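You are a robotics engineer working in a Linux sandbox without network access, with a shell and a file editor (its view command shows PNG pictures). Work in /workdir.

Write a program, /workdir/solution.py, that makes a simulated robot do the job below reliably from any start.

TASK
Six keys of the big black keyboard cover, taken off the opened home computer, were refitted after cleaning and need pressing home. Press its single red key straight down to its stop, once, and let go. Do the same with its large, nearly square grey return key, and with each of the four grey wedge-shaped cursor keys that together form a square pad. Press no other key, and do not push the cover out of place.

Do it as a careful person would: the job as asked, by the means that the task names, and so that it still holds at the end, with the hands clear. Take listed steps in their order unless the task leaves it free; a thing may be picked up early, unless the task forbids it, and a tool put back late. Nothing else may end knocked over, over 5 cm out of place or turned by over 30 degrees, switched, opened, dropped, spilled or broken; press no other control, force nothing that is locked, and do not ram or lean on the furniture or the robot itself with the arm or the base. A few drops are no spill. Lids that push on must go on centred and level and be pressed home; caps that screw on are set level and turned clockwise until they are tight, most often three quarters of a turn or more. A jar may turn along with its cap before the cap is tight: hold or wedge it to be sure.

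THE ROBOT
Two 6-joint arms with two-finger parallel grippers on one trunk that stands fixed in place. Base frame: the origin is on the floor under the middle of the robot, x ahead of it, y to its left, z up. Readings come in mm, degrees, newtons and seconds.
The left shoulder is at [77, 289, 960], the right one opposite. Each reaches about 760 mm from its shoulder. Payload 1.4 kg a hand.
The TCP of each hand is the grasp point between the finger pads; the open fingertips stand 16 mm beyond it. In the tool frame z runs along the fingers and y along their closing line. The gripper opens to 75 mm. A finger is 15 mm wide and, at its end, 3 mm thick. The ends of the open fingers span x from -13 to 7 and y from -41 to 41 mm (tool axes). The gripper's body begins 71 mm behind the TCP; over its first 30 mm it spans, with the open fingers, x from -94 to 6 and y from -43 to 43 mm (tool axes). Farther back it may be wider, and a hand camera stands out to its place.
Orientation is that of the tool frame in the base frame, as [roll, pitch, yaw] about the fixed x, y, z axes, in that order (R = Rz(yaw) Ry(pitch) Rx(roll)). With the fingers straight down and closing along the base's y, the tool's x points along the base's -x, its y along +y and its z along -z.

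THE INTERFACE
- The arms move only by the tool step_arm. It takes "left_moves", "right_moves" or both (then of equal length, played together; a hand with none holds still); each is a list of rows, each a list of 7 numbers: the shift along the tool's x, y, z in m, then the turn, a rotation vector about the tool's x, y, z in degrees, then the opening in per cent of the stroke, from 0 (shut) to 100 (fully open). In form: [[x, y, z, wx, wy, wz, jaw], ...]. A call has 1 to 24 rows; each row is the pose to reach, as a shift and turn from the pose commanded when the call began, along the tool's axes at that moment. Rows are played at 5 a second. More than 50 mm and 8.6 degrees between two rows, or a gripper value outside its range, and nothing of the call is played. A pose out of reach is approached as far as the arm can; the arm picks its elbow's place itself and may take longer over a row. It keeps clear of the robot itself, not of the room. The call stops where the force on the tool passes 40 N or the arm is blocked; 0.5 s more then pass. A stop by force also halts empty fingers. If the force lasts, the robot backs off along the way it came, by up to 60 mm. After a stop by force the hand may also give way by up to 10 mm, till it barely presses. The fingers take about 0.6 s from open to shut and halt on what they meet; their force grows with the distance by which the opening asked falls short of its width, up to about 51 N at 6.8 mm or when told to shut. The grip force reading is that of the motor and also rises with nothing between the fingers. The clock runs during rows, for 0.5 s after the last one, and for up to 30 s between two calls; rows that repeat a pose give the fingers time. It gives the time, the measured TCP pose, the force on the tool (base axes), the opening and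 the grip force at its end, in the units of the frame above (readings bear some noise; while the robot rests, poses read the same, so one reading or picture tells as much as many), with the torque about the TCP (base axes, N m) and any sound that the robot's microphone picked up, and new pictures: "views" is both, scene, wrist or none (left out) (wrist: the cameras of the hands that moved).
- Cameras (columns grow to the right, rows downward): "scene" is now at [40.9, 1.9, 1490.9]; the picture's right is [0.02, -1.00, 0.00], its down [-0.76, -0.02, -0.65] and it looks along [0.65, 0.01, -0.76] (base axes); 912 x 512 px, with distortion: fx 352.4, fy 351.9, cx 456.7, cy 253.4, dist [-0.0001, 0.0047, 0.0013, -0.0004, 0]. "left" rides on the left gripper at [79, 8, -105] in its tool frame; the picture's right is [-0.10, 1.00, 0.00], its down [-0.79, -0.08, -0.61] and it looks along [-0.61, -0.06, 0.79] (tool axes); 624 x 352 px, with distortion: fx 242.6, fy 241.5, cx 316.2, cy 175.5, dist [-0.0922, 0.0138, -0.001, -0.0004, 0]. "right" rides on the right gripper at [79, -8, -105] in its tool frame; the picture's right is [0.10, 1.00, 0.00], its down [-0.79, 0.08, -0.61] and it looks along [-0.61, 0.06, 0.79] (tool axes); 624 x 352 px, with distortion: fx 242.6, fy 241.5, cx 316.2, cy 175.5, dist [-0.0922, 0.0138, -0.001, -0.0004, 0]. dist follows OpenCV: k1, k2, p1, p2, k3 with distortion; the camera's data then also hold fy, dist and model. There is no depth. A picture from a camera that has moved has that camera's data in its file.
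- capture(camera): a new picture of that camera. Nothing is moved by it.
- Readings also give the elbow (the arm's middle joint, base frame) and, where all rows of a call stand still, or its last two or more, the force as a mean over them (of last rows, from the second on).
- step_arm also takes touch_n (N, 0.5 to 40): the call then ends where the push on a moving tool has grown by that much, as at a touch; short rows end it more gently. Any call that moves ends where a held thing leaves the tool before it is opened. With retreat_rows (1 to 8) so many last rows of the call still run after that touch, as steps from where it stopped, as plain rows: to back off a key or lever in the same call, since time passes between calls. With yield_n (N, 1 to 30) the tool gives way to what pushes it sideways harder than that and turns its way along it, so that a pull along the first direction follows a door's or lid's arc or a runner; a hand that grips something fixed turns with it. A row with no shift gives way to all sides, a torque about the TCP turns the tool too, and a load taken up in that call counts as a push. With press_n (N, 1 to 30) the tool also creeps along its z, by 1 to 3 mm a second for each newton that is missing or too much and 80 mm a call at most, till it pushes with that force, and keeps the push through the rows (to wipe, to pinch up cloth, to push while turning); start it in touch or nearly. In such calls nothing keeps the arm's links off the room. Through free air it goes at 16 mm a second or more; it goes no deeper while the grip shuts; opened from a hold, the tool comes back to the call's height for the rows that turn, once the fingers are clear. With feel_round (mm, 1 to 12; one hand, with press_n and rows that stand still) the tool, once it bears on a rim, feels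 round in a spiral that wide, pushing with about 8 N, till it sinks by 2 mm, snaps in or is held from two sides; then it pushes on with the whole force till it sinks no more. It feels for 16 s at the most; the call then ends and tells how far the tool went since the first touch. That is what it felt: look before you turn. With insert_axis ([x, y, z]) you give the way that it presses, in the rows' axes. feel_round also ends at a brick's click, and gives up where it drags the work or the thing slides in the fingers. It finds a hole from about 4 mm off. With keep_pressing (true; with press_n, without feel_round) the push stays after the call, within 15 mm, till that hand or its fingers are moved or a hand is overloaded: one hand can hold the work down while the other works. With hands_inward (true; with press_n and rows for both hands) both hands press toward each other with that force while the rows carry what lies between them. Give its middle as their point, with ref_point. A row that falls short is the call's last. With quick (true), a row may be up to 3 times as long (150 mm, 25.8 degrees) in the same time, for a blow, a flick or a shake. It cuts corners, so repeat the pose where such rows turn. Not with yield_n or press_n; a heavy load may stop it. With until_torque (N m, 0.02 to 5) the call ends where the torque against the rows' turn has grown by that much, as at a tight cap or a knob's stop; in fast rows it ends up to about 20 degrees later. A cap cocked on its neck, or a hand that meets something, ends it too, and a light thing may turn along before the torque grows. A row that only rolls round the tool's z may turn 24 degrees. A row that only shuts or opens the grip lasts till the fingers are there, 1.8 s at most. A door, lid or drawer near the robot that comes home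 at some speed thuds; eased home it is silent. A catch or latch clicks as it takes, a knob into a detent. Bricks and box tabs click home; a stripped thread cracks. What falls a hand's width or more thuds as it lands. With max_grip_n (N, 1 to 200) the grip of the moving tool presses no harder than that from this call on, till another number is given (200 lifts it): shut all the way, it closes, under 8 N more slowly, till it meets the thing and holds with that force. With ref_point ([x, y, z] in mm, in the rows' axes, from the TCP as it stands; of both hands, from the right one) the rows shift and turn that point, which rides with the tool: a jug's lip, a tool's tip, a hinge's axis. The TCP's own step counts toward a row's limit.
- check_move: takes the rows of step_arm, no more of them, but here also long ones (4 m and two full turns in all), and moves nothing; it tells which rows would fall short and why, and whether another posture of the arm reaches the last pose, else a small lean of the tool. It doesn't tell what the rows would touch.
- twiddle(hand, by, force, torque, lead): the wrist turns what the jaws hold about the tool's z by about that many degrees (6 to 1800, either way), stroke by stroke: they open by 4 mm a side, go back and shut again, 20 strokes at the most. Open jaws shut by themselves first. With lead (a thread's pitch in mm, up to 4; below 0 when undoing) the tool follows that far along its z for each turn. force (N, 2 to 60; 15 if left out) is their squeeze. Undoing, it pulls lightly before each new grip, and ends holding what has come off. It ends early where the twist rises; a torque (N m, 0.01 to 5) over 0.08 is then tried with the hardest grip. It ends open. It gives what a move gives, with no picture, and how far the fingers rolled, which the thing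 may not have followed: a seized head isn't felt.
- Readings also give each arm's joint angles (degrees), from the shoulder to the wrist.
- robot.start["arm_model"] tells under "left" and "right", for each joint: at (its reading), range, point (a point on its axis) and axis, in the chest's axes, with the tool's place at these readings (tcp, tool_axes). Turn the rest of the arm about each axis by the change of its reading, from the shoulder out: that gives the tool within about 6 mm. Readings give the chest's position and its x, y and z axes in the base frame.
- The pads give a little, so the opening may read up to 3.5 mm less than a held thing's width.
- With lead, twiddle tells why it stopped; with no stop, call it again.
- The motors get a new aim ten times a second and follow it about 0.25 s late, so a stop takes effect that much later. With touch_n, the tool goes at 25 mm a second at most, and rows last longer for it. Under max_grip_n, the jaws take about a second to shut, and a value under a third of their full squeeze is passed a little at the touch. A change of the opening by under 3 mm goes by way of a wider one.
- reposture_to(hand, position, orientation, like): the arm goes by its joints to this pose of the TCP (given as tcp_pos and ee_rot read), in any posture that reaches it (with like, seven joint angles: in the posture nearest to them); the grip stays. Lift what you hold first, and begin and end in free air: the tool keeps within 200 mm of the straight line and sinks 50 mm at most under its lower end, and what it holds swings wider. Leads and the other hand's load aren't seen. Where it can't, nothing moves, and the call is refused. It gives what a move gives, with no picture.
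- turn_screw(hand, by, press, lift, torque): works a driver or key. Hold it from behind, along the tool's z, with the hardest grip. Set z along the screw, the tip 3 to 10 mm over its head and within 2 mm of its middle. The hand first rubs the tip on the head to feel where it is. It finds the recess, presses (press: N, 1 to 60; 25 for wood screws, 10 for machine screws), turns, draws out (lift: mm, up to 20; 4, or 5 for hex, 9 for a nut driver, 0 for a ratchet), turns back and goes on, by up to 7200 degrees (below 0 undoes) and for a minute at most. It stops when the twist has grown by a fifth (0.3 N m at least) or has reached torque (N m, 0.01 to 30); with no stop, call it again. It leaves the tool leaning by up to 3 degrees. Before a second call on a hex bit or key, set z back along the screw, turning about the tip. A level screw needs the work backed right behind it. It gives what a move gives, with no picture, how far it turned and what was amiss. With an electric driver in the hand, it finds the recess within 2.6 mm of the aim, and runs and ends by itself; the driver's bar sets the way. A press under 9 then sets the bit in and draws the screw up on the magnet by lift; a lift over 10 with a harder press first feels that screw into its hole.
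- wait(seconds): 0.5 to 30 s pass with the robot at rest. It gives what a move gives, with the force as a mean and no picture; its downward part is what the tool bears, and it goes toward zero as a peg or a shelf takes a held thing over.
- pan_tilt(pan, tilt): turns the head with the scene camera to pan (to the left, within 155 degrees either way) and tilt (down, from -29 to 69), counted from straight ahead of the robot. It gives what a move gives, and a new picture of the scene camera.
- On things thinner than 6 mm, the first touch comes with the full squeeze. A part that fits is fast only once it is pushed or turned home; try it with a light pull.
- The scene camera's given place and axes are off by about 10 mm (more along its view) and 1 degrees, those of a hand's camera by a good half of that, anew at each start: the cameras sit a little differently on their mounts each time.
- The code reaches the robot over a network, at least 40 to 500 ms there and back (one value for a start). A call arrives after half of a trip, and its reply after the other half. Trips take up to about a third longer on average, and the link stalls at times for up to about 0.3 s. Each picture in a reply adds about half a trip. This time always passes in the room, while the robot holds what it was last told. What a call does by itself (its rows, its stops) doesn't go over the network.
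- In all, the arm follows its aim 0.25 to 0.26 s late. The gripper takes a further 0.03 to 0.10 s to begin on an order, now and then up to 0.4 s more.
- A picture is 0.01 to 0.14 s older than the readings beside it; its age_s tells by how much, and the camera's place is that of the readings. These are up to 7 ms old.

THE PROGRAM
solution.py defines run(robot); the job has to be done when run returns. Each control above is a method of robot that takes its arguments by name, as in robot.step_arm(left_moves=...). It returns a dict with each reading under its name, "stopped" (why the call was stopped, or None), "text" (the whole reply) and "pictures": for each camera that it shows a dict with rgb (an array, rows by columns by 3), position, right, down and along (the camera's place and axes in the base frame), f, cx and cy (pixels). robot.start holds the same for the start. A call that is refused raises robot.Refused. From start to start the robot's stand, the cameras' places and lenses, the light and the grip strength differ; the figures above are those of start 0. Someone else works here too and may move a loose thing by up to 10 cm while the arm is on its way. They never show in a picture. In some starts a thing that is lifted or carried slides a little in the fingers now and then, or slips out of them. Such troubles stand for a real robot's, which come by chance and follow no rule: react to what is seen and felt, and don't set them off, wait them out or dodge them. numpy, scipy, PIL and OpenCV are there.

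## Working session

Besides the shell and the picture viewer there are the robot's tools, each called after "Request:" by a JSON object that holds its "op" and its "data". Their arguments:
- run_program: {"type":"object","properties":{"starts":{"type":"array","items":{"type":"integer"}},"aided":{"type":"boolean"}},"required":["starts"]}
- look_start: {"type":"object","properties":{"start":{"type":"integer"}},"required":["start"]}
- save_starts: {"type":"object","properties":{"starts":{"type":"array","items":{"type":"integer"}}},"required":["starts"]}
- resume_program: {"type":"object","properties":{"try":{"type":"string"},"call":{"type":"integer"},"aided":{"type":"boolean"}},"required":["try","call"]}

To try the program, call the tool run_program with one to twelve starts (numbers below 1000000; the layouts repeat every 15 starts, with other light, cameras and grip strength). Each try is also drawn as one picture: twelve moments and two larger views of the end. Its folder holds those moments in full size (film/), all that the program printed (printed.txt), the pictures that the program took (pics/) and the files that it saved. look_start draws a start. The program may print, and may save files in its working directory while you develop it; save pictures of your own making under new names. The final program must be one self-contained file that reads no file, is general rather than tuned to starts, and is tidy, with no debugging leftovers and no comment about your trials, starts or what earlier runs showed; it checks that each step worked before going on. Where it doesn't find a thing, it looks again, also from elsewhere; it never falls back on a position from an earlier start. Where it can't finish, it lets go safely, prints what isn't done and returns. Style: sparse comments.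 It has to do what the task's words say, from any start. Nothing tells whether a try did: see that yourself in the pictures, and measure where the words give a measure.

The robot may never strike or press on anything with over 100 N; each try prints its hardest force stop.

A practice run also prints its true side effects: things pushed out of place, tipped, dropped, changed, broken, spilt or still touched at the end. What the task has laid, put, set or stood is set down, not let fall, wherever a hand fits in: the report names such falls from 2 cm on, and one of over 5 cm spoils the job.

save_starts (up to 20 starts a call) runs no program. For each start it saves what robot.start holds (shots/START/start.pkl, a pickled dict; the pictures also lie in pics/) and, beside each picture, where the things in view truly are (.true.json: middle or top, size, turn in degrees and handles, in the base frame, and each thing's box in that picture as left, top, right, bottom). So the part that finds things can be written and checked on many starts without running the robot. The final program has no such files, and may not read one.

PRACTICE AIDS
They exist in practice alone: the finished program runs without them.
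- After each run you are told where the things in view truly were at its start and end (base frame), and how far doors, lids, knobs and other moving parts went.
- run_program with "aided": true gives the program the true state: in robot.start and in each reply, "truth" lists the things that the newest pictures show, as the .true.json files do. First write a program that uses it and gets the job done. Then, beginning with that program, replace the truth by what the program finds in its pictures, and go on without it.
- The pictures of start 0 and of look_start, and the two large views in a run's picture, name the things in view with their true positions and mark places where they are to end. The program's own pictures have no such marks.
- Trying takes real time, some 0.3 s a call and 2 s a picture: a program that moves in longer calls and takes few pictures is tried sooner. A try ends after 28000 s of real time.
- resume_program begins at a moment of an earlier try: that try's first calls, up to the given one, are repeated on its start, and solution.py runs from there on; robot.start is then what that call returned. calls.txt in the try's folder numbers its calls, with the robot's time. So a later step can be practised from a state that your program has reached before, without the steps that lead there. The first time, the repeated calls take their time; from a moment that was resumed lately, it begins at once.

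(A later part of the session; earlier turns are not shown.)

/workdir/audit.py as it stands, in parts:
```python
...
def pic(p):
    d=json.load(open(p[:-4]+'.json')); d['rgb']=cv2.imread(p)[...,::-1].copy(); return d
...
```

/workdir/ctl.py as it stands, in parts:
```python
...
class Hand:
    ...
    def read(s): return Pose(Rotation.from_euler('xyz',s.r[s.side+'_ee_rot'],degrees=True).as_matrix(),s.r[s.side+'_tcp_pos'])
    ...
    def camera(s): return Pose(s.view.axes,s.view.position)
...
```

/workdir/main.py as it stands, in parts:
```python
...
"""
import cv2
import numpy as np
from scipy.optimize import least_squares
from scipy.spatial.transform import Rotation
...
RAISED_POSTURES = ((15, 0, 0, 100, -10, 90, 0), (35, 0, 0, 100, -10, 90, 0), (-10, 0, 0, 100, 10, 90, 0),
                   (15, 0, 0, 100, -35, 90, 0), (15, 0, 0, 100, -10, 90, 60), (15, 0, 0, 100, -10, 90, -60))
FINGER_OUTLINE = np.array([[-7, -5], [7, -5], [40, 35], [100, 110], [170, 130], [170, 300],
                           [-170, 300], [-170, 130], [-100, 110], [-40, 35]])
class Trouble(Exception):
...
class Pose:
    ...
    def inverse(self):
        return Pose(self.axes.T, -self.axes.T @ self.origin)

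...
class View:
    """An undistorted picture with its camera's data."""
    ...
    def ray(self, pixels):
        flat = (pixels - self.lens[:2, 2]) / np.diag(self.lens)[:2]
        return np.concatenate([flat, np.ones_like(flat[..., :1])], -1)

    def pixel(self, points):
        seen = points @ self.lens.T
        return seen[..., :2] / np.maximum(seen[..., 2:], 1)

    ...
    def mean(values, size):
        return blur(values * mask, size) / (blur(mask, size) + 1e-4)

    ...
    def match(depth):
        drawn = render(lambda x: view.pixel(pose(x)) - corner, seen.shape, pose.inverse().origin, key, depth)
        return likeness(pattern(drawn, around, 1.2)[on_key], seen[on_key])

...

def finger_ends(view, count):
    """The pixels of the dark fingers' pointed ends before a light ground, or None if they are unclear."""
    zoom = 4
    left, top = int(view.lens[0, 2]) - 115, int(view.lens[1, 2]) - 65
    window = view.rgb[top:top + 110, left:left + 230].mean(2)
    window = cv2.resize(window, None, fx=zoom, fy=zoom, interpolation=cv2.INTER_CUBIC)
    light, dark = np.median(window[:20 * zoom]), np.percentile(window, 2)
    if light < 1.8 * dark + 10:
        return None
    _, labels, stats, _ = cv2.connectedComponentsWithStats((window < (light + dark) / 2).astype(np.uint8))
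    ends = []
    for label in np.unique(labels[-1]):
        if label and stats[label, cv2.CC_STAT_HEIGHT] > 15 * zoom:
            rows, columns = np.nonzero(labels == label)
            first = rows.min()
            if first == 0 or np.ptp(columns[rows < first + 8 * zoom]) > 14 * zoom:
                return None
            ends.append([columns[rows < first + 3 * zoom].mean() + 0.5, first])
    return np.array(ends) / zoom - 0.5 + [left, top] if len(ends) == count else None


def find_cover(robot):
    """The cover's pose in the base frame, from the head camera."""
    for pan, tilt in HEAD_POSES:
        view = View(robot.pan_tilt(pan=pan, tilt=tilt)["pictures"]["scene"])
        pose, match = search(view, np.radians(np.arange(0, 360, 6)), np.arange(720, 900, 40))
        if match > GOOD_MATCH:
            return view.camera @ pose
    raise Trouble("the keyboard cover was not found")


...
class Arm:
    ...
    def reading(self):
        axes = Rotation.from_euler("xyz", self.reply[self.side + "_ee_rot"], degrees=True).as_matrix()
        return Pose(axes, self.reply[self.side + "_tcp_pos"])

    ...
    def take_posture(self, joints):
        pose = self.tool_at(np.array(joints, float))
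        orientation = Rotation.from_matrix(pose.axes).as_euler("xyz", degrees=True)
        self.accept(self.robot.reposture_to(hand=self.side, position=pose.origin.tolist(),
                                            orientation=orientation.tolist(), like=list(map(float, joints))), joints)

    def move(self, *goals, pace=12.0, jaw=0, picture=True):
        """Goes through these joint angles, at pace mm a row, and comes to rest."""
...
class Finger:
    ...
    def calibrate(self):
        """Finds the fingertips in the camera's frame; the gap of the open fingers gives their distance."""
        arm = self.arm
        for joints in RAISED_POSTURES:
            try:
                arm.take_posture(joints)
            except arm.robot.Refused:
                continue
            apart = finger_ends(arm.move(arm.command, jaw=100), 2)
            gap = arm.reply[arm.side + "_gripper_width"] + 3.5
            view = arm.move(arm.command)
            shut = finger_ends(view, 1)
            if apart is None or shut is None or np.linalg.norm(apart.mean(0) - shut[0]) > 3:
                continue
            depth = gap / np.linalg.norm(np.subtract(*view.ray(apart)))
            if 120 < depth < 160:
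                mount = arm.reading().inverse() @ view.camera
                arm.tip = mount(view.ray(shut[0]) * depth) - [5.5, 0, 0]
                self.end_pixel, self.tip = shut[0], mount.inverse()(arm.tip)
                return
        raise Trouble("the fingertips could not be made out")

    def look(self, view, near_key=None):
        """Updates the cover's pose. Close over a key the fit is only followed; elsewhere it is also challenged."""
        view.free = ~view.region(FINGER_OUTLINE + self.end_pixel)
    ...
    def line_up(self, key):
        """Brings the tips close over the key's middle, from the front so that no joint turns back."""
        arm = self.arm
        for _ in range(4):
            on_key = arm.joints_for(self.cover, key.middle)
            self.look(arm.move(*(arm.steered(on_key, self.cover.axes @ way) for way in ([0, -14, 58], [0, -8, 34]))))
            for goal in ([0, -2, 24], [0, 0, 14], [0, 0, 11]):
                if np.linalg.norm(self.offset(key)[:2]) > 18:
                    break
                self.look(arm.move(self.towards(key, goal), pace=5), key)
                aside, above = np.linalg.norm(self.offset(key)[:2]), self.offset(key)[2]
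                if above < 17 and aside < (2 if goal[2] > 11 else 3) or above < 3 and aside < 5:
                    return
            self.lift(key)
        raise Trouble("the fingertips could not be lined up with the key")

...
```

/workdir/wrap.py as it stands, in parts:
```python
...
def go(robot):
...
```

View /workdir/v/a.png

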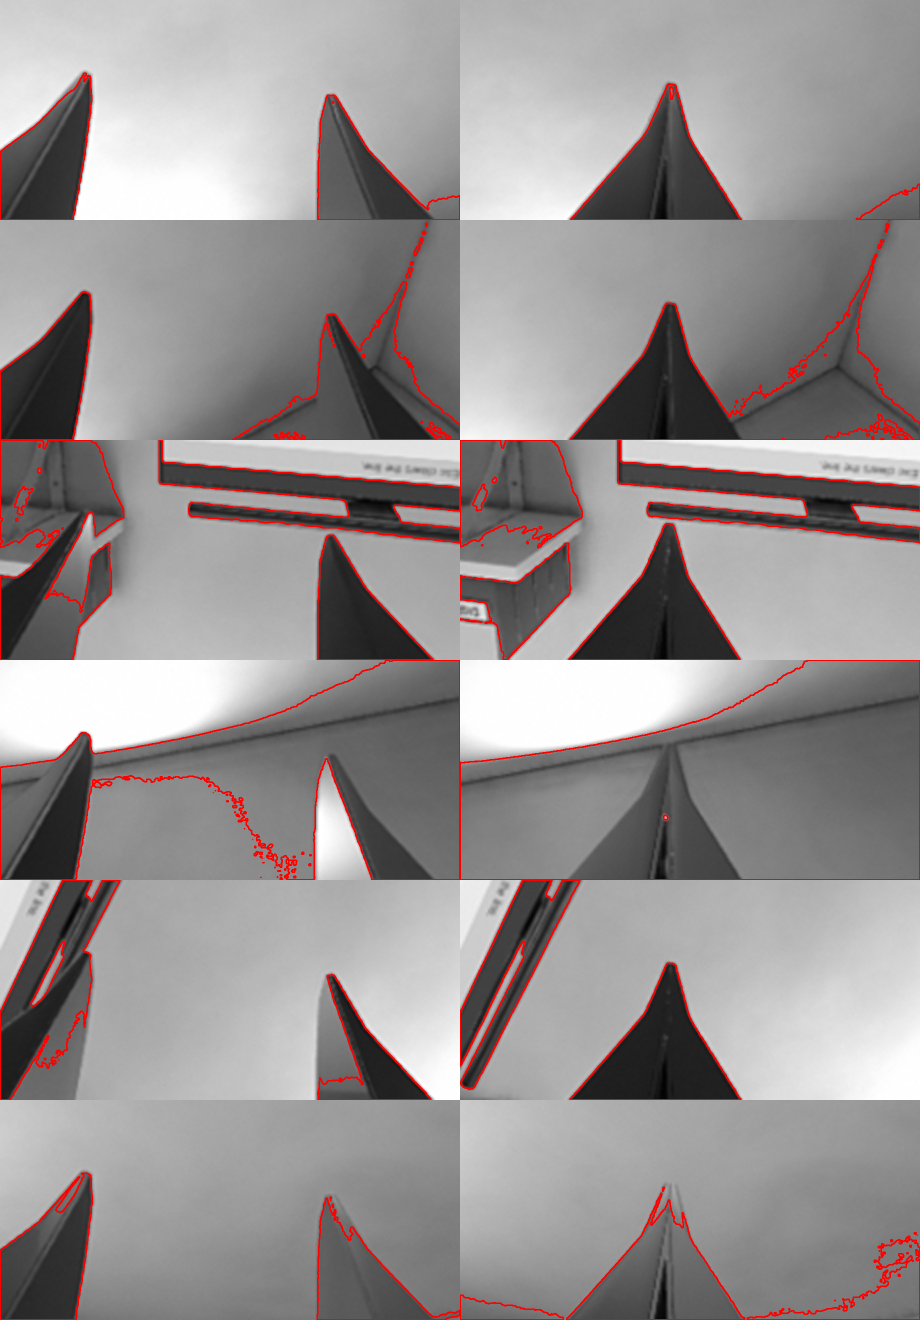

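```bash
cd /workdir && cat > t26.py <<'EOF'
import sys, glob, os, numpy as np, cv2, json
import main as M
from audit import pic
for run in sorted(glob.glob('runs/01[0-5]_*')):
    fs=[f for f in sorted(glob.glob(run+'/pics/*.png')) if 'scene' not in f and '000' not in os.path.basename(f)][:2]
    if len(fs)<2: continue
    a,b=[M.View(pic(p)) for p in fs]
    A,B=M.finger_ends(a,2),M.finger_ends(b,1)
    c=a.lens[:2,2]; f=a.lens[0,0]
    print(run,os.path.basename(fs[0]),c,f,None if A is None else np.round((A[np.argsort(A[:,0])]-c)/f,3).tolist(),None if B is None else np.round((B-c)/f,3).tolist())
EOF
python3 t26.py; python3 - <<'EOF'
import numpy as np
R=np.array([[0.10,1,0],[-0.79,0.08,-0.61],[-0.61,0.06,0.79]])
for y in (-39.2,0,39.2):
    p=R@(np.array([5.5,y,16])-[79,-8,-105]); print(p[:2]/p[2],p[2])
EOF
```

```text
runs/010_start0 006_right.png [316.2 175.5] 242.6 [[-0.284, -0.168], [0.301, -0.111]] [[0.014, -0.141]]
runs/010_start1 006_right.png [316.2 175.5] 242.6 [[-0.343, -0.087], [0.233, -0.037]] [[-0.049, -0.062]]
runs/010_start2 006_right.png [316.2 175.5] 242.6 [[-0.315, -0.103], [0.243, -0.055]] [[-0.03, -0.078]]
runs/011_start0 006_right.png [316.2 175.5] 242.6 [[-0.284, -0.168], [0.301, -0.111]] [[0.014, -0.141]]
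runs/011_start1 006_right.png [316.2 175.5] 242.6 [[-0.344, -0.087], [0.233, -0.037]] [[-0.049, -0.062]]
runs/011_start2 006_right.png [316.2 175.5] 242.6 [[-0.315, -0.103], [0.243, -0.055]] [[-0.03, -0.078]]
runs/012_start3 006_right.png [316.2 175.5] 242.6 [[-0.259, -0.14], [0.271, -0.102]] [[0.011, -0.122]]
runs/012_start4 006_right.png [316.2 175.5] 242.6 [[-0.28, -0.135], [0.278, -0.087]] [[0.005, -0.111]]
runs/012_start5 006_right.png [316.2 175.5] 242.6 [[-0.269, -0.085], [0.288, -0.038]] [[0.016, -0.061]]
runs/012_start6 006_right.png [316.2 175.5] 242.6 [[-0.285, -0.1], [0.273, -0.054]] [[0.0, -0.076]]
runs/012_start7 006_right.png [316.2 175.5] 242.6 [[-0.257, -0.136], [0.279, -0.094]] [[0.017, -0.114]]
runs/012_start8 006_right.png [316.2 175.5] 242.6 [[-0.266, -0.082], [0.298, -0.041]] [[0.022, -0.062]]
runs/013_start10 006_right.png [316.2 175.5] 242.6 [[-0.283, -0.139], [0.269, -0.095]] [[0.0, -0.119]]
runs/013_start11 006_right.png [316.2 175.5] 242.6 [[-0.294, -0.099], [0.26, -0.053]] [[-0.011, -0.075]]
runs/013_start9 006_left.png [316.2 175.5] 242.6 [[-0.256, -0.072], [0.307, -0.12]] [[0.02, -0.096]]
runs/014_start102 006_right.png [316.2 175.5] 242.6 [[-0.286, -0.153], [0.283, -0.106]] [[0.003, -0.13]]
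runs/014_start103 006_right.png [316.2 175.5] 242.6 [[-0.285, -0.104], [0.247, -0.055]] [[-0.014, -0.08]]
runs/014_start104 006_right.png [316.2 175.5] 242.6 [[-0.298, -0.151], [0.268, -0.107]] [[-0.01, -0.13]]
runs/015_start105 007_right.png [316.2 175.5] 242.6 [[-0.318, -0.143], [0.227, -0.097]] [[-0.04, -0.12]]
runs/015_start106 006_right.png [316.2 175.5] 242.6 [[-0.253, -0.163], [0.282, -0.126]] [[0.02, -0.145]]
runs/015_start107 006_right.png [316.2 175.5] 242.6 [[-0.264, -0.086], [0.284, -0.039]] [[0.016, -0.063]]
runs/015_start108 006_right.png [316.2 175.5] 242.6 [[-0.268, -0.145], [0.293, -0.094]] [[0.019, -0.121]]
runs/015_start109 006_right.png [316.2 175.5] 242.6 [[-0.272, -0.108], [0.292, -0.068]] [[0.017, -0.088]]
runs/015_start110 006_right.png [316.2 175.5] 242.6 [[-0.31, -0.137], [0.304, -0.087]] [[0.004, -0.111]]
runs/015_start111 006_right.png [316.2 175.5] 242.6 [[-0.299, -0.117], [0.26, -0.07]] [[-0.014, -0.094]]
runs/015_start112 006_right.png [316.2 175.5] 242.6 [[-0.3, -0.122], [0.206, -0.076]] None
runs/015_start113 006_right.png [316.2 175.5] 242.6 [[-0.305, -0.156], [0.261, -0.105]] [[-0.016, -0.131]]
runs/015_start114 006_right.png [316.2 175.5] 242.6 [[-0.358, -0.127], [0.243, -0.073]] [[-0.051, -0.1]]
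[-0.27823288 -0.13165359] 138.553
[ 0.00461304 -0.10719989] 140.905
[ 0.2781714  -0.08354915] 143.257
```

```bash
cd /workdir && OMP_NUM_THREADS=1 timeout 570 python3 audit.py runs/014_start103 runs/014_start104 runs/015_start10[5-9] runs/015_start11[0134]
```

```text
runs/014_start103
  red: touches 1 maxaside 3.5 depths [3.0, 2.75] rebound 0.0
  return: touches 1 maxaside 3.7 depths [3.5, 3.5, 3.5] rebound 0.1
  cursor up: touches 1 maxaside 4.2 depths [3.25, 3.5] rebound 0.1
  cursor right: touches 1 maxaside 3.6 depths [3.0, 3.0] rebound 0.0
  cursor down: touches 1 maxaside 2.7 depths [2.75, 3.0] rebound 0.1
  cursor left: touches 1 maxaside 3.4 depths [2.75, 3.0] rebound 0.0
runs/014_start104
  red: touches 1 maxaside 1.6 depths [3.25, 3.0] rebound 0.0
  return: touches 1 maxaside 1.2 depths [3.5, 3.5] rebound 0.0
  cursor up: touches 1 maxaside 0.5 depths [2.75, 3.5, 3.5, 3.75] rebound 0.1
  cursor right: touches 1 maxaside 3.0 depths [3.5, 3.5] rebound 0.0
  cursor down: touches 1 maxaside 0.9 depths [3.0, 3.0] rebound 0.0
  cursor left: touches 1 maxaside 1.1 depths [0.75, 2.0, 2.75, 2.75, 2.75] rebound 0.1
runs/015_start105
  red: touches 1 maxaside 2.4 depths [3.5, 3.5] rebound 0.0
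  return: touches 1 maxaside 2.3 depths [3.25, 3.5] rebound 0.0
  cursor up: touches 1 maxaside 0.9 depths [3.5, 3.5] rebound 0.0
  cursor right: touches 1 maxaside 2.2 depths [3.5, 3.25] rebound 0.0
  cursor down: touches 1 maxaside 1.0 depths [2.75, 3.0] rebound 0.0
  cursor left: touches 1 maxaside 1.3 depths [2.75, 2.75] rebound 0.1
runs/015_start106
  red: touches 1 maxaside 1.2 depths [2.75, 2.75] rebound 0.0
  return: touches 1 maxaside 1.8 depths [3.5, 3.5] rebound 0.0
  cursor up: touches 1 maxaside 1.5 depths [3.0, 3.25] rebound 0.1
  cursor right: touches 1 maxaside 1.4 depths [3.25, 3.25] rebound 0.0
  cursor down: touches 1 maxaside 1.8 depths [2.5, 2.75] rebound 0.0
  cursor left: touches 1 maxaside 1.1 depths [2.5, 2.5] rebound 0.1
runs/015_start107
  red: touches 1 maxaside 2.9 depths [3.0, 3.0] rebound 0.0
  return: touches 1 maxaside 1.0 depths [3.25, 3.25, 3.25] rebound 0.0
  cursor up: touches 1 maxaside 1.0 depths [3.25, 3.5] rebound 0.0
  cursor right: touches 1 maxaside 0.4 depths [3.0, 3.0] rebound 0.0
  cursor down: touches 1 maxaside 0.6 depths [2.5, 2.5] rebound 0.0
  cursor left: touches 1 maxaside 1.5 depths [2.25, 2.5] rebound 0.0
runs/015_start108
  red: touches 1 maxaside 1.3 depths [3.5, 3.5] rebound 0.0
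  return: touches 1 maxaside 2.7 depths [3.25, 3.5, 3.25] rebound 0.0
  cursor up: touches 1 maxaside 0.5 depths [3.0, 3.5] rebound 0.0
  cursor right: touches 1 maxaside 2.0 depths [3.0, 2.5] rebound 0.1
  cursor down: touches 1 maxaside 0.7 depths [2.75, 2.75] rebound 0.0
  cursor left: touches 1 maxaside 0.3 depths [2.75, 2.75] rebound 0.0
runs/015_start109
  red: touches 1 maxaside 3.7 depths [3.25, 3.0] rebound 0.0
  return: touches 1 maxaside 0.7 depths [3.5, 3.25] rebound 0.0
  cursor up: touches 1 maxaside 1.8 depths [3.25, 3.25] rebound 0.0
  cursor right: touches 1 maxaside 1.7 depths [3.25, 3.25] rebound 0.1
  cursor down: touches 1 maxaside 1.3 depths [2.5, 2.5] rebound 0.1
  cursor left: touches 1 maxaside 0.9 depths [2.75, 2.75] rebound 0.0
runs/015_start110
  red: touches 1 maxaside 1.6 depths [3.25, 3.0] rebound 0.0
  return: touches 1 maxaside 0.3 depths [3.5, 3.5, 3.5, 3.5] rebound 0.0
  cursor up: touches 1 maxaside 0.2 depths [3.5, 3.25] rebound 0.1
  cursor right: touches 1 maxaside 1.5 depths [3.25, 3.5] rebound 0.0
  cursor down: touches 1 maxaside 1.6 depths [2.75, 2.75] rebound 0.1
  cursor left: touches 1 maxaside 0.6 depths [2.75, 2.75] rebound 0.0
runs/015_start111
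  red: touches 1 maxaside 1.8 depths [3.0, 3.0] rebound 0.0
  return: touches 1 maxaside 0.8 depths [3.0, 3.0] rebound 0.0
  cursor up: touches 1 maxaside 1.2 depths [3.0, 3.25] rebound 0.1
  cursor right: touches 1 maxaside 0.4 depths [3.0, 3.0] rebound 0.0
  cursor down: touches 1 maxaside 1.2 depths [3.25, 3.25] rebound 0.0
  cursor left: touches 1 maxaside 1.0 depths [2.75, 2.5] rebound 0.0
runs/015_start113
  red: touches 1 maxaside 0.8 depths [3.25, 3.25] rebound 0.0
  return: touches 1 maxaside 2.2 depths [3.5, 3.5] rebound 0.1
  cursor up: touches 1 maxaside 1.1 depths [3.0, 3.5] rebound 0.0
  cursor right: touches 1 maxaside 1.7 depths [3.25, 3.25] rebound 0.0
  cursor down: touches 1 maxaside 0.7 depths [2.75, 2.75] rebound 0.0
  cursor left: touches 1 maxaside 1.9 depths [2.75, 2.75] rebound 0.0
runs/015_start114
  red: touches 1 maxaside 3.5 depths [3.5, 3.5] rebound 0.0
  return: touches 1 maxaside 2.6 depths [3.25, 3.25] rebound 0.0
  cursor up: touches 1 maxaside 2.0 depths [3.0, 3.0] rebound 0.0
  cursor right: touches 1 maxaside 2.2 depths [4.0, 4.0] rebound 0.0
  cursor down: touches 1 maxaside 2.0 depths [3.0, 3.0] rebound 0.0
  cursor left: touches 1 maxaside 3.8 depths [0.75, 3.0, 2.5, 2.75, 2.75] rebound 0.7
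```

```bash
cd /workdir && cp main.py main_v4.py && python3 - <<'EOF'
s=open('main.py').read()
a=s.index('def finger_ends(view, count):'); b=s.index('def find_cover(robot):')
s=s[:a]+'''def finger_end(view, expected):
    """The pixel of a dark finger's pointed end near the expected point, or None if it is unclear."""
    zoom, reach = 4, 45
    left, top = np.int32(view.pixel(view.camera.inverse()(expected))) - reach
    window = view.rgb[top:top + 2 * reach, left:left + 2 * reach].mean(2)
    window = cv2.resize(window, None, fx=zoom, fy=zoom, interpolation=cv2.INTER_CUBIC)
    ground = cv2.morphologyEx(window, cv2.MORPH_CLOSE, np.ones((1, 25 * zoom + 1), np.uint8))
    _, labels, stats, _ = cv2.connectedComponentsWithStats((window < 0.65 * ground).astype(np.uint8))
    ends = []
    for label in np.flatnonzero(stats[1:, cv2.CC_STAT_HEIGHT] > 16 * zoom) + 1:
        rows, columns = np.nonzero(labels == label)
        below = (rows - rows.min()) / zoom
        narrow, broad = np.ptp(columns[below < 4]) / zoom, np.sum((below >= 14) & (below < 15)) / zoom ** 2
        if rows.min() > 0 and 3 < narrow < 10 and narrow + 2 < broad:
            ends.append([columns[below < 3].mean() + 0.5, rows.min()])
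    return np.array(ends[0]) / zoom - 0.5 + [left, top] if len(ends) == 1 else None


'''+s[b:]
open('main.py','w').write(s)
EOF
cat > t27.py <<'EOF'
import sys, glob, os, numpy as np, cv2, json
import main as M, main_v4 as O
from audit import pic
def exp(v,side,y):
    s=1 if side=='right' else -1
    R=np.array([[0.10*s,1,0],[-0.79,0.08*s,-0.61],[-0.61,0.06*s,0.79]])
    return v.camera(R@(np.array([5.5,y,16])-[79,-8*s,-105]))
fm=lambda e:'None' if e is None else '(%.1f %.1f)'%tuple(e)
D=[]
for run in sorted(glob.glob('runs/01[1-5]_*')):
    fs=[f for f in sorted(glob.glob(run+'/pics/*.png')) if 'scene' not in f and '000' not in os.path.basename(f)]
    side='left' if 'left' in fs[0] else 'right'
    for i in range(0,len(fs) if '112' in run else 2,2):
        a,b=[M.View(pic(p)) for p in fs[i:i+2]]
        new=[M.finger_end(a,exp(a,side,-39)),M.finger_end(a,exp(a,side,39)),M.finger_end(b,exp(b,side,0))]
        A,B=O.finger_ends(a,2),O.finger_ends(b,1)
        if '112' in run or any(n is None for n in new): print(run,i,*map(fm,new))
        else:
            old=np.vstack([A[np.argsort(A[:,0])],B]); d=(np.array(new)-old).ravel(); D.append(d)
            if abs(d).max()>0.6: print(run,np.round(d,1))
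D=np.array(D); print(len(D),D.mean(0).round(2),D.std(0).round(2))
EOF
python3 t27.py
```

```text
runs/015_start112 0 (243.3 145.5) (366.3 157.0) (306.1 151.2)
runs/015_start112 2 (242.8 145.0) (366.7 157.0) (305.6 150.8)
runs/015_start112 4 None (366.0 156.8) (305.0 151.0)
runs/015_start112 6 None (372.8 166.0) (303.5 157.2)
runs/015_start112 8 None (366.2 156.5) (305.8 150.8)
runs/015_start112 10 (242.8 145.8) None None
runs/015_start112 12 (243.8 145.5) (365.9 156.8) (306.1 151.2)
runs/015_start112 14 (243.0 145.0) (366.7 156.8) (305.6 150.8)
runs/015_start112 16 (241.3 145.5) (366.0 156.8) (305.0 151.0)
runs/015_start112 18 None (373.4 167.0) (303.5 157.8)
runs/015_start112 20 None (366.6 156.8) (305.8 150.8)
runs/015_start112 22 (242.8 145.8) None None
runs/015_start112 24 (243.8 145.5) (366.0 156.8) (306.1 151.2)
runs/015_start112 26 (242.8 145.0) (366.7 156.8) (305.6 150.8)
runs/015_start112 28 None (366.0 156.8) (305.0 151.0)
runs/015_start112 30 None None (303.4 158.0)
runs/015_start112 32 None (366.6 156.8) (305.8 150.8)
runs/015_start112 34 (242.8 145.5) None None
24 [ 0.01 -0.32  0.   -0.02 -0.03 -0.19] [0.08 0.11 0.04 0.14 0.03 0.13]
```

```bash
cd /workdir && python3 - <<'EOF'
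s=open('main.py').read()
s=s.replace('''def finger_end(view, expected):
    """The pixel of a dark finger's pointed end near the expected point, or None if it is unclear."""
    zoom, reach = 4, 45
    left, top = np.int32(view.pixel(view.camera.inverse()(expected))) - reach
''','''def finger_ends(view, expected):
    """The pixels of dark, pointed ends near a point of the camera's frame."""
    zoom, reach = 4, 45
    left, top = np.int32(view.pixel(expected)) - reach
''')
s=s.replace('''            ends.append([columns[below < 3].mean() + 0.5, rows.min()])
    return np.array(ends[0]) / zoom - 0.5 + [left, top] if len(ends) == 1 else None
''','''            ends.append(np.array([columns[below < 3].mean() + 0.5, rows.min()]) / zoom - 0.5 + [left, top])
    return ends
''')
a=s.index('        arm = self.arm\n        for joints in RAISED_POSTURES:'); b=s.index('        raise Trouble("the fingertips could not be made out")')
s=s[:a]+'''        arm = self.arm
        sightings = [], [], []
        for joints in RAISED_POSTURES:
            try:
                arm.take_posture(joints)
            except arm.robot.Refused:
                continue
            apart = arm.move(arm.command, jaw=100)
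            gap = arm.reply[arm.side + "_gripper_width"] + 3.5
            shut = arm.move(arm.command)
            mount = arm.reading().inverse() @ shut.camera
            expected = mount.inverse()(np.array([[0, y, 16] for y in (-gap / 2, gap / 2, 0)]) + TIP_CORNER)
            for seen, view, point in zip(sightings, (apart, apart, shut), expected):
                seen += finger_ends(view, point)
            for pixels in product(*sightings):
                one, other, both = shut.ray(np.array(pixels)) * expected[:, 2:]
                scale = gap / np.linalg.norm(one - other)
                if np.linalg.norm((one + other) / 2 - both) < 1 and abs(scale - 1) < 0.25:
                    arm.tip = mount(both * scale) - TIP_CORNER
                    self.end_pixel, self.tip = pixels[2], mount.inverse()(arm.tip)
                    return
'''+s[b:]
s=s.replace('"""\nimport cv2\n','"""\nfrom itertools import product\n\nimport cv2\n',1)
s=s.replace('FINGER_OUTLINE = np','TIP_CORNER = np.array([5.5, 0, 0])  # the edge that the hand camera sees, from the middle of the tips\nFINGER_OUTLINE = np',1)
open('main.py','w').write(s)
a=open('audit.py').read().replace('import main as M','import main_v4 as M')
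open('audit.py','w').write(a)
EOF
diff main_v4.py main.py
cat > t28.py <<'EOF'
import sys, glob, os, numpy as np, cv2, json
from itertools import product
import main as M, main_v4 as O
from audit import pic
for run in sorted(glob.glob('runs/01[1-5]_*')):
    fs=[f for f in sorted(glob.glob(run+'/pics/*.png')) if 'scene' not in f and '000' not in os.path.basename(f)]
    s=-1 if 'left' in fs[0] else 1
    R=np.array([[0.10*s,1,0],[-0.79,0.08*s,-0.61],[-0.61,0.06*s,0.79]])
    E=np.array([R@(np.array([5.5,y,16])-[79,-8*s,-105]) for y in (-39.25,39.25,0)])
    S=[],[],[]
    for i in range(0,12 if '112' in run else 2,2):
        a,b=[M.View(pic(p)) for p in fs[i:i+2]]
        for seen,v,p in zip(S,(a,a,b),E): seen+=M.finger_ends(v,p)
    A,B=O.finger_ends(a,2),O.finger_ends(b,1)
    out=[]
    for px in product(*S):
        o,t,m=b.ray(np.array(px))*E[:,2:]
        sc=78.5/np.linalg.norm(o-t); r=np.linalg.norm((o+t)/2-m)
        if '112' in run: out.append((round(float(r),1),round(float(sc),2)))
        else:
            old=b.ray(B[0])*78.5/np.linalg.norm(np.subtract(*b.ray(A)))
            out.append('res %.2f scale %.3f tipdiff %s'%(r,sc,np.round(m*sc-old,2)))
    print(run,out if '112' not in run else (out[0],sorted(set(out))))
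EOF
python3 t28.py
```

```text
5a6,7
> from itertools import product
> 
34a37
> TIP_CORNER = np.array([5.5, 0, 0])  # the edge that the hand camera sees, from the middle of the tips
316,320c319,323
< def finger_ends(view, count):
<     """The pixels of the dark fingers' pointed ends before a light ground, or None if they are unclear."""
<     zoom = 4
<     left, top = int(view.lens[0, 2]) - 115, int(view.lens[1, 2]) - 65
<     window = view.rgb[top:top + 110, left:left + 230].mean(2)
---
> def finger_ends(view, expected):
>     """The pixels of dark, pointed ends near a point of the camera's frame."""
>     zoom, reach = 4, 45
>     left, top = np.int32(view.pixel(expected)) - reach
>     window = view.rgb[top:top + 2 * reach, left:left + 2 * reach].mean(2)
322,325c325,326
<     light, dark = np.median(window[:20 * zoom]), np.percentile(window, 2)
<     if light < 1.8 * dark + 10:
<         return None
<     _, labels, stats, _ = cv2.connectedComponentsWithStats((window < (light + dark) / 2).astype(np.uint8))
---
>     ground = cv2.morphologyEx(window, cv2.MORPH_CLOSE, np.ones((1, 25 * zoom + 1), np.uint8))
>     _, labels, stats, _ = cv2.connectedComponentsWithStats((window < 0.65 * ground).astype(np.uint8))
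327,334c328,334
<     for label in np.unique(labels[-1]):
<         if label and stats[label, cv2.CC_STAT_HEIGHT] > 15 * zoom:
<             rows, columns = np.nonzero(labels == label)
<             first = rows.min()
<             if first == 0 or np.ptp(columns[rows < first + 8 * zoom]) > 14 * zoom:
<                 return None
<             ends.append([columns[rows < first + 3 * zoom].mean() + 0.5, first])
<     return np.array(ends) / zoom - 0.5 + [left, top] if len(ends) == count else None
---
>     for label in np.flatnonzero(stats[1:, cv2.CC_STAT_HEIGHT] > 16 * zoom) + 1:
>         rows, columns = np.nonzero(labels == label)
>         below = (rows - rows.min()) / zoom
>         narrow, broad = np.ptp(columns[below < 4]) / zoom, np.sum((below >= 14) & (below < 15)) / zoom ** 2
>         if rows.min() > 0 and 3 < narrow < 10 and narrow + 2 < broad:
>             ends.append(np.array([columns[below < 3].mean() + 0.5, rows.min()]) / zoom - 0.5 + [left, top])
>     return ends
462a463
>         sightings = [], [], []
468c469
<             apart = finger_ends(arm.move(arm.command, jaw=100), 2)
---
>             apart = arm.move(arm.command, jaw=100)
470,479c471,482
<             view = arm.move(arm.command)
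<             shut = finger_ends(view, 1)
<             if apart is None or shut is None or np.linalg.norm(apart.mean(0) - shut[0]) > 3:
<                 continue
<             depth = gap / np.linalg.norm(np.subtract(*view.ray(apart)))
<             if 120 < depth < 160:
<                 mount = arm.reading().inverse() @ view.camera
<                 arm.tip = mount(view.ray(shut[0]) * depth) - [5.5, 0, 0]
<                 self.end_pixel, self.tip = shut[0], mount.inverse()(arm.tip)
<                 return
---
>             shut = arm.move(arm.command)
>             mount = arm.reading().inverse() @ shut.camera
>             expected = mount.inverse()(np.array([[0, y, 16] for y in (-gap / 2, gap / 2, 0)]) + TIP_CORNER)
>             for seen, view, point in zip(sightings, (apart, apart, shut), expected):
>                 seen += finger_ends(view, point)
>             for pixels in product(*sightings):
>                 one, other, both = shut.ray(np.array(pixels)) * expected[:, 2:]
>                 scale = gap / np.linalg.norm(one - other)
>                 if np.linalg.norm((one + other) / 2 - both) < 1 and abs(scale - 1) < 0.25:
>                     arm.tip = mount(both * scale) - TIP_CORNER
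>                     self.end_pixel, self.tip = pixels[2], mount.inverse()(arm.tip)
>                     return
runs/011_start0 ['res 0.30 scale 0.947 tipdiff [-0.02 -0.12 -0.14]']
runs/011_start1 ['res 0.21 scale 0.963 tipdiff [-0.02 -0.15  0.17]']
runs/011_start2 ['res 0.28 scale 0.996 tipdiff [-0.02 -0.3   0.1 ]']
runs/012_start3 ['res 0.05 scale 1.047 tipdiff [-0.02  0.04 -0.33]']
runs/012_start4 ['res 0.20 scale 0.994 tipdiff [-0.05  0.02 -0.21]']
runs/012_start5 ['res 0.23 scale 0.996 tipdiff [-0.03 -0.13 -0.32]']
runs/012_start6 ['res 0.19 scale 0.994 tipdiff [-0.03 -0.13 -0.16]']
runs/012_start7 ['res 0.20 scale 1.035 tipdiff [-0.02 -0.12 -0.25]']
runs/012_start8 ['res 0.26 scale 0.982 tipdiff [-0.04 -0.12 -0.42]']
runs/013_start10 ['res 0.32 scale 1.006 tipdiff [ 0.02  0.   -0.  ]']
runs/013_start11 ['res 0.17 scale 1.002 tipdiff [-0.02 -0.14 -0.09]']
runs/013_start9 ['res 0.10 scale 0.988 tipdiff [-0.   -0.15  0.05]']
runs/014_start102 ['res 0.07 scale 0.975 tipdiff [-0.01 -0.13 -0.12]']
runs/014_start103 ['res 0.24 scale 1.043 tipdiff [-0.04 -0.16  0.07]']
runs/014_start104 ['res 0.08 scale 0.982 tipdiff [-0.    0.01 -0.04]']
runs/015_start105 ['res 0.11 scale 1.020 tipdiff [-0.04 -0.03  0.22]']
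runs/015_start106 ['res 0.19 scale 1.036 tipdiff [-0.02  0.06 -0.38]']
runs/015_start107 ['res 0.22 scale 1.010 tipdiff [-0.02 -0.12 -0.37]']
runs/015_start108 ['res 0.25 scale 0.989 tipdiff [ 0.01  0.02 -0.13]']
runs/015_start109 ['res 0.33 scale 0.983 tipdiff [-0.03 -0.12 -0.31]']
runs/015_start110 ['res 0.22 scale 0.903 tipdiff [-0.03 -0.11 -0.22]']
runs/015_start111 ['res 0.15 scale 0.992 tipdiff [-0.04 -0.13 -0.13]']
runs/015_start112 ((0.2, 1.1), [(0.1, 1.07), (0.1, 1.08), (0.1, 1.09), (0.2, 1.08), (0.2, 1.09), (0.2, 1.1), (0.3, 1.09), (0.3, 1.1), (0.4, 1.07), (0.4, 1.09), (0.4, 1.1), (0.5, 1.07), (0.5, 1.08), (0.5, 1.09), (0.5, 1.1), (0.6, 1.07), (0.6, 1.08), (0.6, 1.09), (0.7, 1.08), (0.7, 1.09), (0.8, 1.08), (2.8, 1.02), (2.9, 1.02), (3.0, 1.03), (3.2, 1.02), (3.2, 1.03), (3.3, 1.02), (3.3, 1.03), (3.4, 1.03), (3.5, 1.03), (3.6, 1.03), (3.6, 1.07), (3.6, 1.08), (3.6, 1.09), (3.7, 1.03), (3.7, 1.08), (3.7, 1.09), (3.7, 1.1), (3.8, 1.09), (3.8, 1.1), (3.9, 1.09), (4.4, 1.21), (4.5, 1.2), (4.7, 1.2), (5.2, 1.2), (5.2, 1.21), (5.3, 1.2), (5.4, 1.2), (5.5, 1.2), (5.5, 1.21), (5.6, 1.2), (5.6, 1.21), (5.7, 1.2), (5.7, 1.21), (5.8, 1.2), (5.9, 1.2), (7.3, 1.14), (8.6, 1.14), (8.9, 1.14), (9.0, 1.14), (9.1, 1.14)])
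runs/015_start113 ['res 0.29 scale 0.980 tipdiff [-0.01 -0.14  0.  ]']
runs/015_start114 ['res 0.23 scale 0.925 tipdiff [-0.01 -0.16  0.27]']
```

```bash
cd /workdir && OMP_NUM_THREADS=1 timeout 570 python3 audit.py -v runs/015_start114 | tail -32
```

```text
036_right cursor up     off    0.2   -0.3    9.2 depth  0.00
037_right cursor up     off    1.5    1.3   -1.5 depth  3.00
039_right cursor up     off    1.5    1.2   -1.5 depth  3.00
040_right cursor up     off    4.4    8.5   24.7 depth -0.50
042_right cursor right  off   -5.9   -2.9   47.4 depth  0.00
044_right cursor right  off   -1.1   -5.5   12.7 depth  0.25
045_right cursor right  off    1.9   -0.3   15.1 depth  0.25
047_right cursor right  off    2.2    1.6   16.7 depth  0.25
048_right cursor right  off    1.1   -1.9   -2.4 depth  4.00
049_right cursor right  off    1.1   -1.9   -2.4 depth  4.00
051_right cursor right  off    5.7    9.6   25.6 depth  0.00
052_right cursor down   off   -2.6   -7.2   39.9 depth  0.00
054_right cursor down   off   -1.0   -3.7   17.8 depth  0.00
055_right cursor down   off    2.1    3.5   20.8 depth -0.25
056_right cursor down   off   -0.6    0.4   11.3 depth  0.00
058_right cursor down   off    1.5    1.3   -1.6 depth  3.00
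059_right cursor down   off    1.5    1.3   -1.7 depth  3.00
060_right cursor down   off    5.8   11.5   27.6 depth  0.00
062_right cursor left   off    2.0   -8.8   38.4 depth  0.00
063_right cursor left   off    0.2    0.5   27.3 depth  0.00
065_right cursor left   off   -0.7   -3.8    1.3 depth  0.75
066_right cursor left   off    1.7    2.5   -1.5 depth  3.00
067_right cursor left   off    1.4    2.1   -0.8 depth  2.50
068_right cursor left   off    1.4    2.0   -1.5 depth  2.75
070_right cursor left   off    1.4    2.0   -1.5 depth  2.75
071_right cursor left   off    1.9   11.7   28.2 depth  0.00
  red: touches 1 maxaside 3.5 depths [3.5, 3.5] rebound 0.0
  return: touches 1 maxaside 2.6 depths [3.25, 3.25] rebound 0.0
  cursor up: touches 1 maxaside 2.0 depths [3.0, 3.0] rebound 0.0
  cursor right: touches 1 maxaside 2.2 depths [4.0, 4.0] rebound 0.0
  cursor down: touches 1 maxaside 2.0 depths [3.0, 3.0] rebound 0.0
  cursor left: touches 1 maxaside 3.8 depths [0.75, 3.0, 2.5, 2.75, 2.75] rebound 0.7
```

```bash
cd /workdir && OMP_NUM_THREADS=1 timeout 575 python3 audit.py -v runs/014_start10[234] runs/015_start10[5-9] runs/015_start11[0134] > audit_015.txt; cat > t29.py <<'EOF'
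import re,sys,numpy as np
runs=[];
for l in open(sys.argv[1]):
    if l.startswith('runs/'): runs.append((l.strip(),[]))
    m=re.match(r'(\d+)_\w+ (.*?) +off +(\S+) +(\S+) +(\S+) depth +(\S+)',l)
    if m: runs[-1][1].append((m[2],np.array([float(x) for x in m.groups()[2:5]]),float(m[6])))
err={24:[],14:[],11:[]}; land=[]; first=[]; retries=0
for run,rows in runs:
    i=1
    while i<len(rows):
        first.append(rows[i][1]); ok=False
        for g in ([0,-2,24],[0,0,14],[0,0,11]):
            if np.linalg.norm(rows[i][1][:2])>18: break
            i+=1; o=rows[i][1]; a=np.linalg.norm(o[:2])
            err[g[2]].append(o-g)
            if o[2]<6: print(run,rows[i][0],'goal',g[2],'from',rows[i-1][1],'to',o,'depth',rows[i][2])
            if o[2]<17 and a<(2 if g[2]>11 else 3) or o[2]<3 and a<5: ok=True;break
        if ok:
            i+=1; land.append(rows[i][1])
            while i<len(rows) and rows[i][1][2]<5: i+=1
        else:
            retries+=1; i+=1
        i+=1
np.set_printoptions(precision=1,suppress=True)
for k,e in list(err.items())+[('first',first),('land',land)]:
    e=np.array(e); print(k,len(e),'mean',e.mean(0),'sd',e.std(0),'min',e.min(0),'max',e.max(0))
print('retries',retries)
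EOF
python3 t29.py audit_015.txt
```

```text
runs/014_start102 cursor right goal 11 from [ 2.3  0.8 11.3] to [-0.7 -3.4  3.9] depth 0.0
runs/014_start102 cursor down goal 11 from [ 1.2  2.2 16. ] to [-1.5 -2.7  4.7] depth 0.25
runs/014_start104 cursor up goal 14 from [ 1.6 -1.1 25.6] to [-0.5 -3.1  4.4] depth 0.5
runs/014_start104 cursor left goal 14 from [ 0.3 -1.4 24.3] to [-0.9 -2.5  3.6] depth -0.25
runs/014_start104 cursor left goal 11 from [-0.9 -2.5  3.6] to [-1.2 -2.6  5.8] depth -0.25
runs/015_start107 cursor right goal 11 from [ 1.4  2.7 19. ] to [-1.1 -3.   4. ] depth 0.0
runs/015_start114 cursor right goal 24 from [ 1.1 -1.9 -2.4] to [ 1.1 -1.9 -2.4] depth 4.0
runs/015_start114 cursor left goal 14 from [ 0.2  0.5 27.3] to [-0.7 -3.8  1.3] depth 0.75
24 78 mean [-0.1 -0.4 -1.9] sd [1.  1.7 4.4] min [ -3.1  -3.8 -26.4] max [2.  3.5 6.4]
14 77 mean [ 0.5  0.2 -0.3] sd [1.  1.7 3.9] min [ -2.5  -3.8 -12.7] max [ 2.5  5.2 13. ]
11 29 mean [-0.  -0.3 -1.4] sd [0.8 1.6 3.3] min [-1.5 -3.4 -7.1] max [1.5 2.4 6.3]
first 78 mean [-0.9 -5.8 40.8] sd [3.1 2.6 5.7] min [ -6.8 -13.3  -2.4] max [ 6.2  0.1 47.4]
land 74 mean [ 0.9  1.1 -1.3] sd [1.1 1.6 3.9] min [-1.3 -4.4 -2.7] max [ 5.7  9.6 25.6]
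retries 4
```

```bash
cd /workdir && python3 - <<'EOF'
s=open('main.py').read()
s=s.replace('''                if above < 17 and aside < (2 if goal[2] > 11 else 3) or above < 3 and aside < 5:
                    return
''','''                grazing = above < 6 and aside < 6  # backing off now could press the key twice
                if grazing or above < 17 and aside < (2 if goal[2] > 11 else 3):
                    return
''')
open('main.py','w').write(s)
EOF
cat wrap.py; grep -n grazing main.py
```

```text
import sys,pickle,importlib
sys.path.insert(0,'/workdir')
import numpy as np
import main as M
np.set_printoptions(precision=1,suppress=True,linewidth=220)
class Rec:
    def __init__(s,robot): s.robot=robot;s.start=robot.start;s.Refused=robot.Refused;s.log=[('start',{},robot.start)];s.notes=[]
    def __getattr__(s,fn):
        def call(**kw):
            r=getattr(s.robot,fn)(**kw);s.log.append((fn,kw,r));return r
        return call
    def save(s): pickle.dump((s.log,s.notes),open('log.pkl','wb'))
def go(robot):
    robot=Rec(robot);cur=['red'];F=M.Finger;out=open('trace.txt','w')
    look,press,cal,push=F.look,F.press,F.calibrate,F.push
    def look2(s,view,k=None):
        look(s,view,k);s.match=M.align(view,s.seen,(1,),k)[1];key=M.KEYS[cur[0]];r=s.arm.reply;h=s.arm.side;Rb=s.cover.axes
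        try: d=s.depth(key)
        except M.Trouble: d=np.nan
        n=(len(robot.log)-1,cur[0],h,s.offset(key),Rb.T@(s.arm.reading().origin-s.arm.tool_at(s.arm.command).origin),Rb.T@r.get(h+'_mean force',r[h+'_ft_force']),d,s.match,s.seen.axes,s.seen.origin,s.tip,s.end_pixel,s.cover(M.KEYS['red'].middle))
        robot.notes.append(n)
        print(n[0],n[1],h[0],'tip',n[3],'lag',n[4],'F',n[5],np.array(r[h+'_joint angles'])[[1,3,4,6]],'e',(np.array(r[h+'_joint angles'])-s.arm.command)[[0,1,3,4,5]],'key %.2f m %.2f'%(d,s.match),n[-1],r.get('sound') or '',file=out,flush=True)
    def press2(s,name,*a): cur[0]=name;return press(s,name,*a)
    def push2(s,key):
        n=len(robot.notes);r=push(s,key);a,b=robot.notes[n-1],robot.notes[-1]
        print(cur[0][-5:],'from',a[3],'to',b[3],'lag %.0f'%b[4][2],'key',a[6],b[6],'m %.2f'%b[7],len(robot.notes)-n,r);return r
    def cal2(s): n=len(robot.log);cal(s);print(s.arm.side,'end',s.end_pixel,'tip',s.tip,(len(robot.log)-n)//3)
    F.look,F.press,F.calibrate,F.push=look2,press2,cal2,push2
    try: M.run(robot)
    finally: robot.save();F.look,F.press,F.calibrate,F.push=look,press,cal,push
534:                grazing = above < 6 and aside < 6  # backing off now could press the key twice
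535:                if grazing or above < 17 and aside < (2 if goal[2] > 11 else 3):
```

```bash
cd /workdir && cat > solution.py <<'EOF'
import sys
sys.path.insert(0, '/workdir')
import wrap
def run(robot):
    A = wrap.M.Arm
    awkwardness = A.awkwardness
    def forced(arm, cover):
        value = awkwardness(arm, cover)
        print(arm.side, round(float(value), 1))
        return value - 1000 * (arm.side == 'left')
    A.awkwardness = forced
    try:
        wrap.go(robot)
    finally:
        A.awkwardness = awkwardness
EOF
```

```text
(no output)
```

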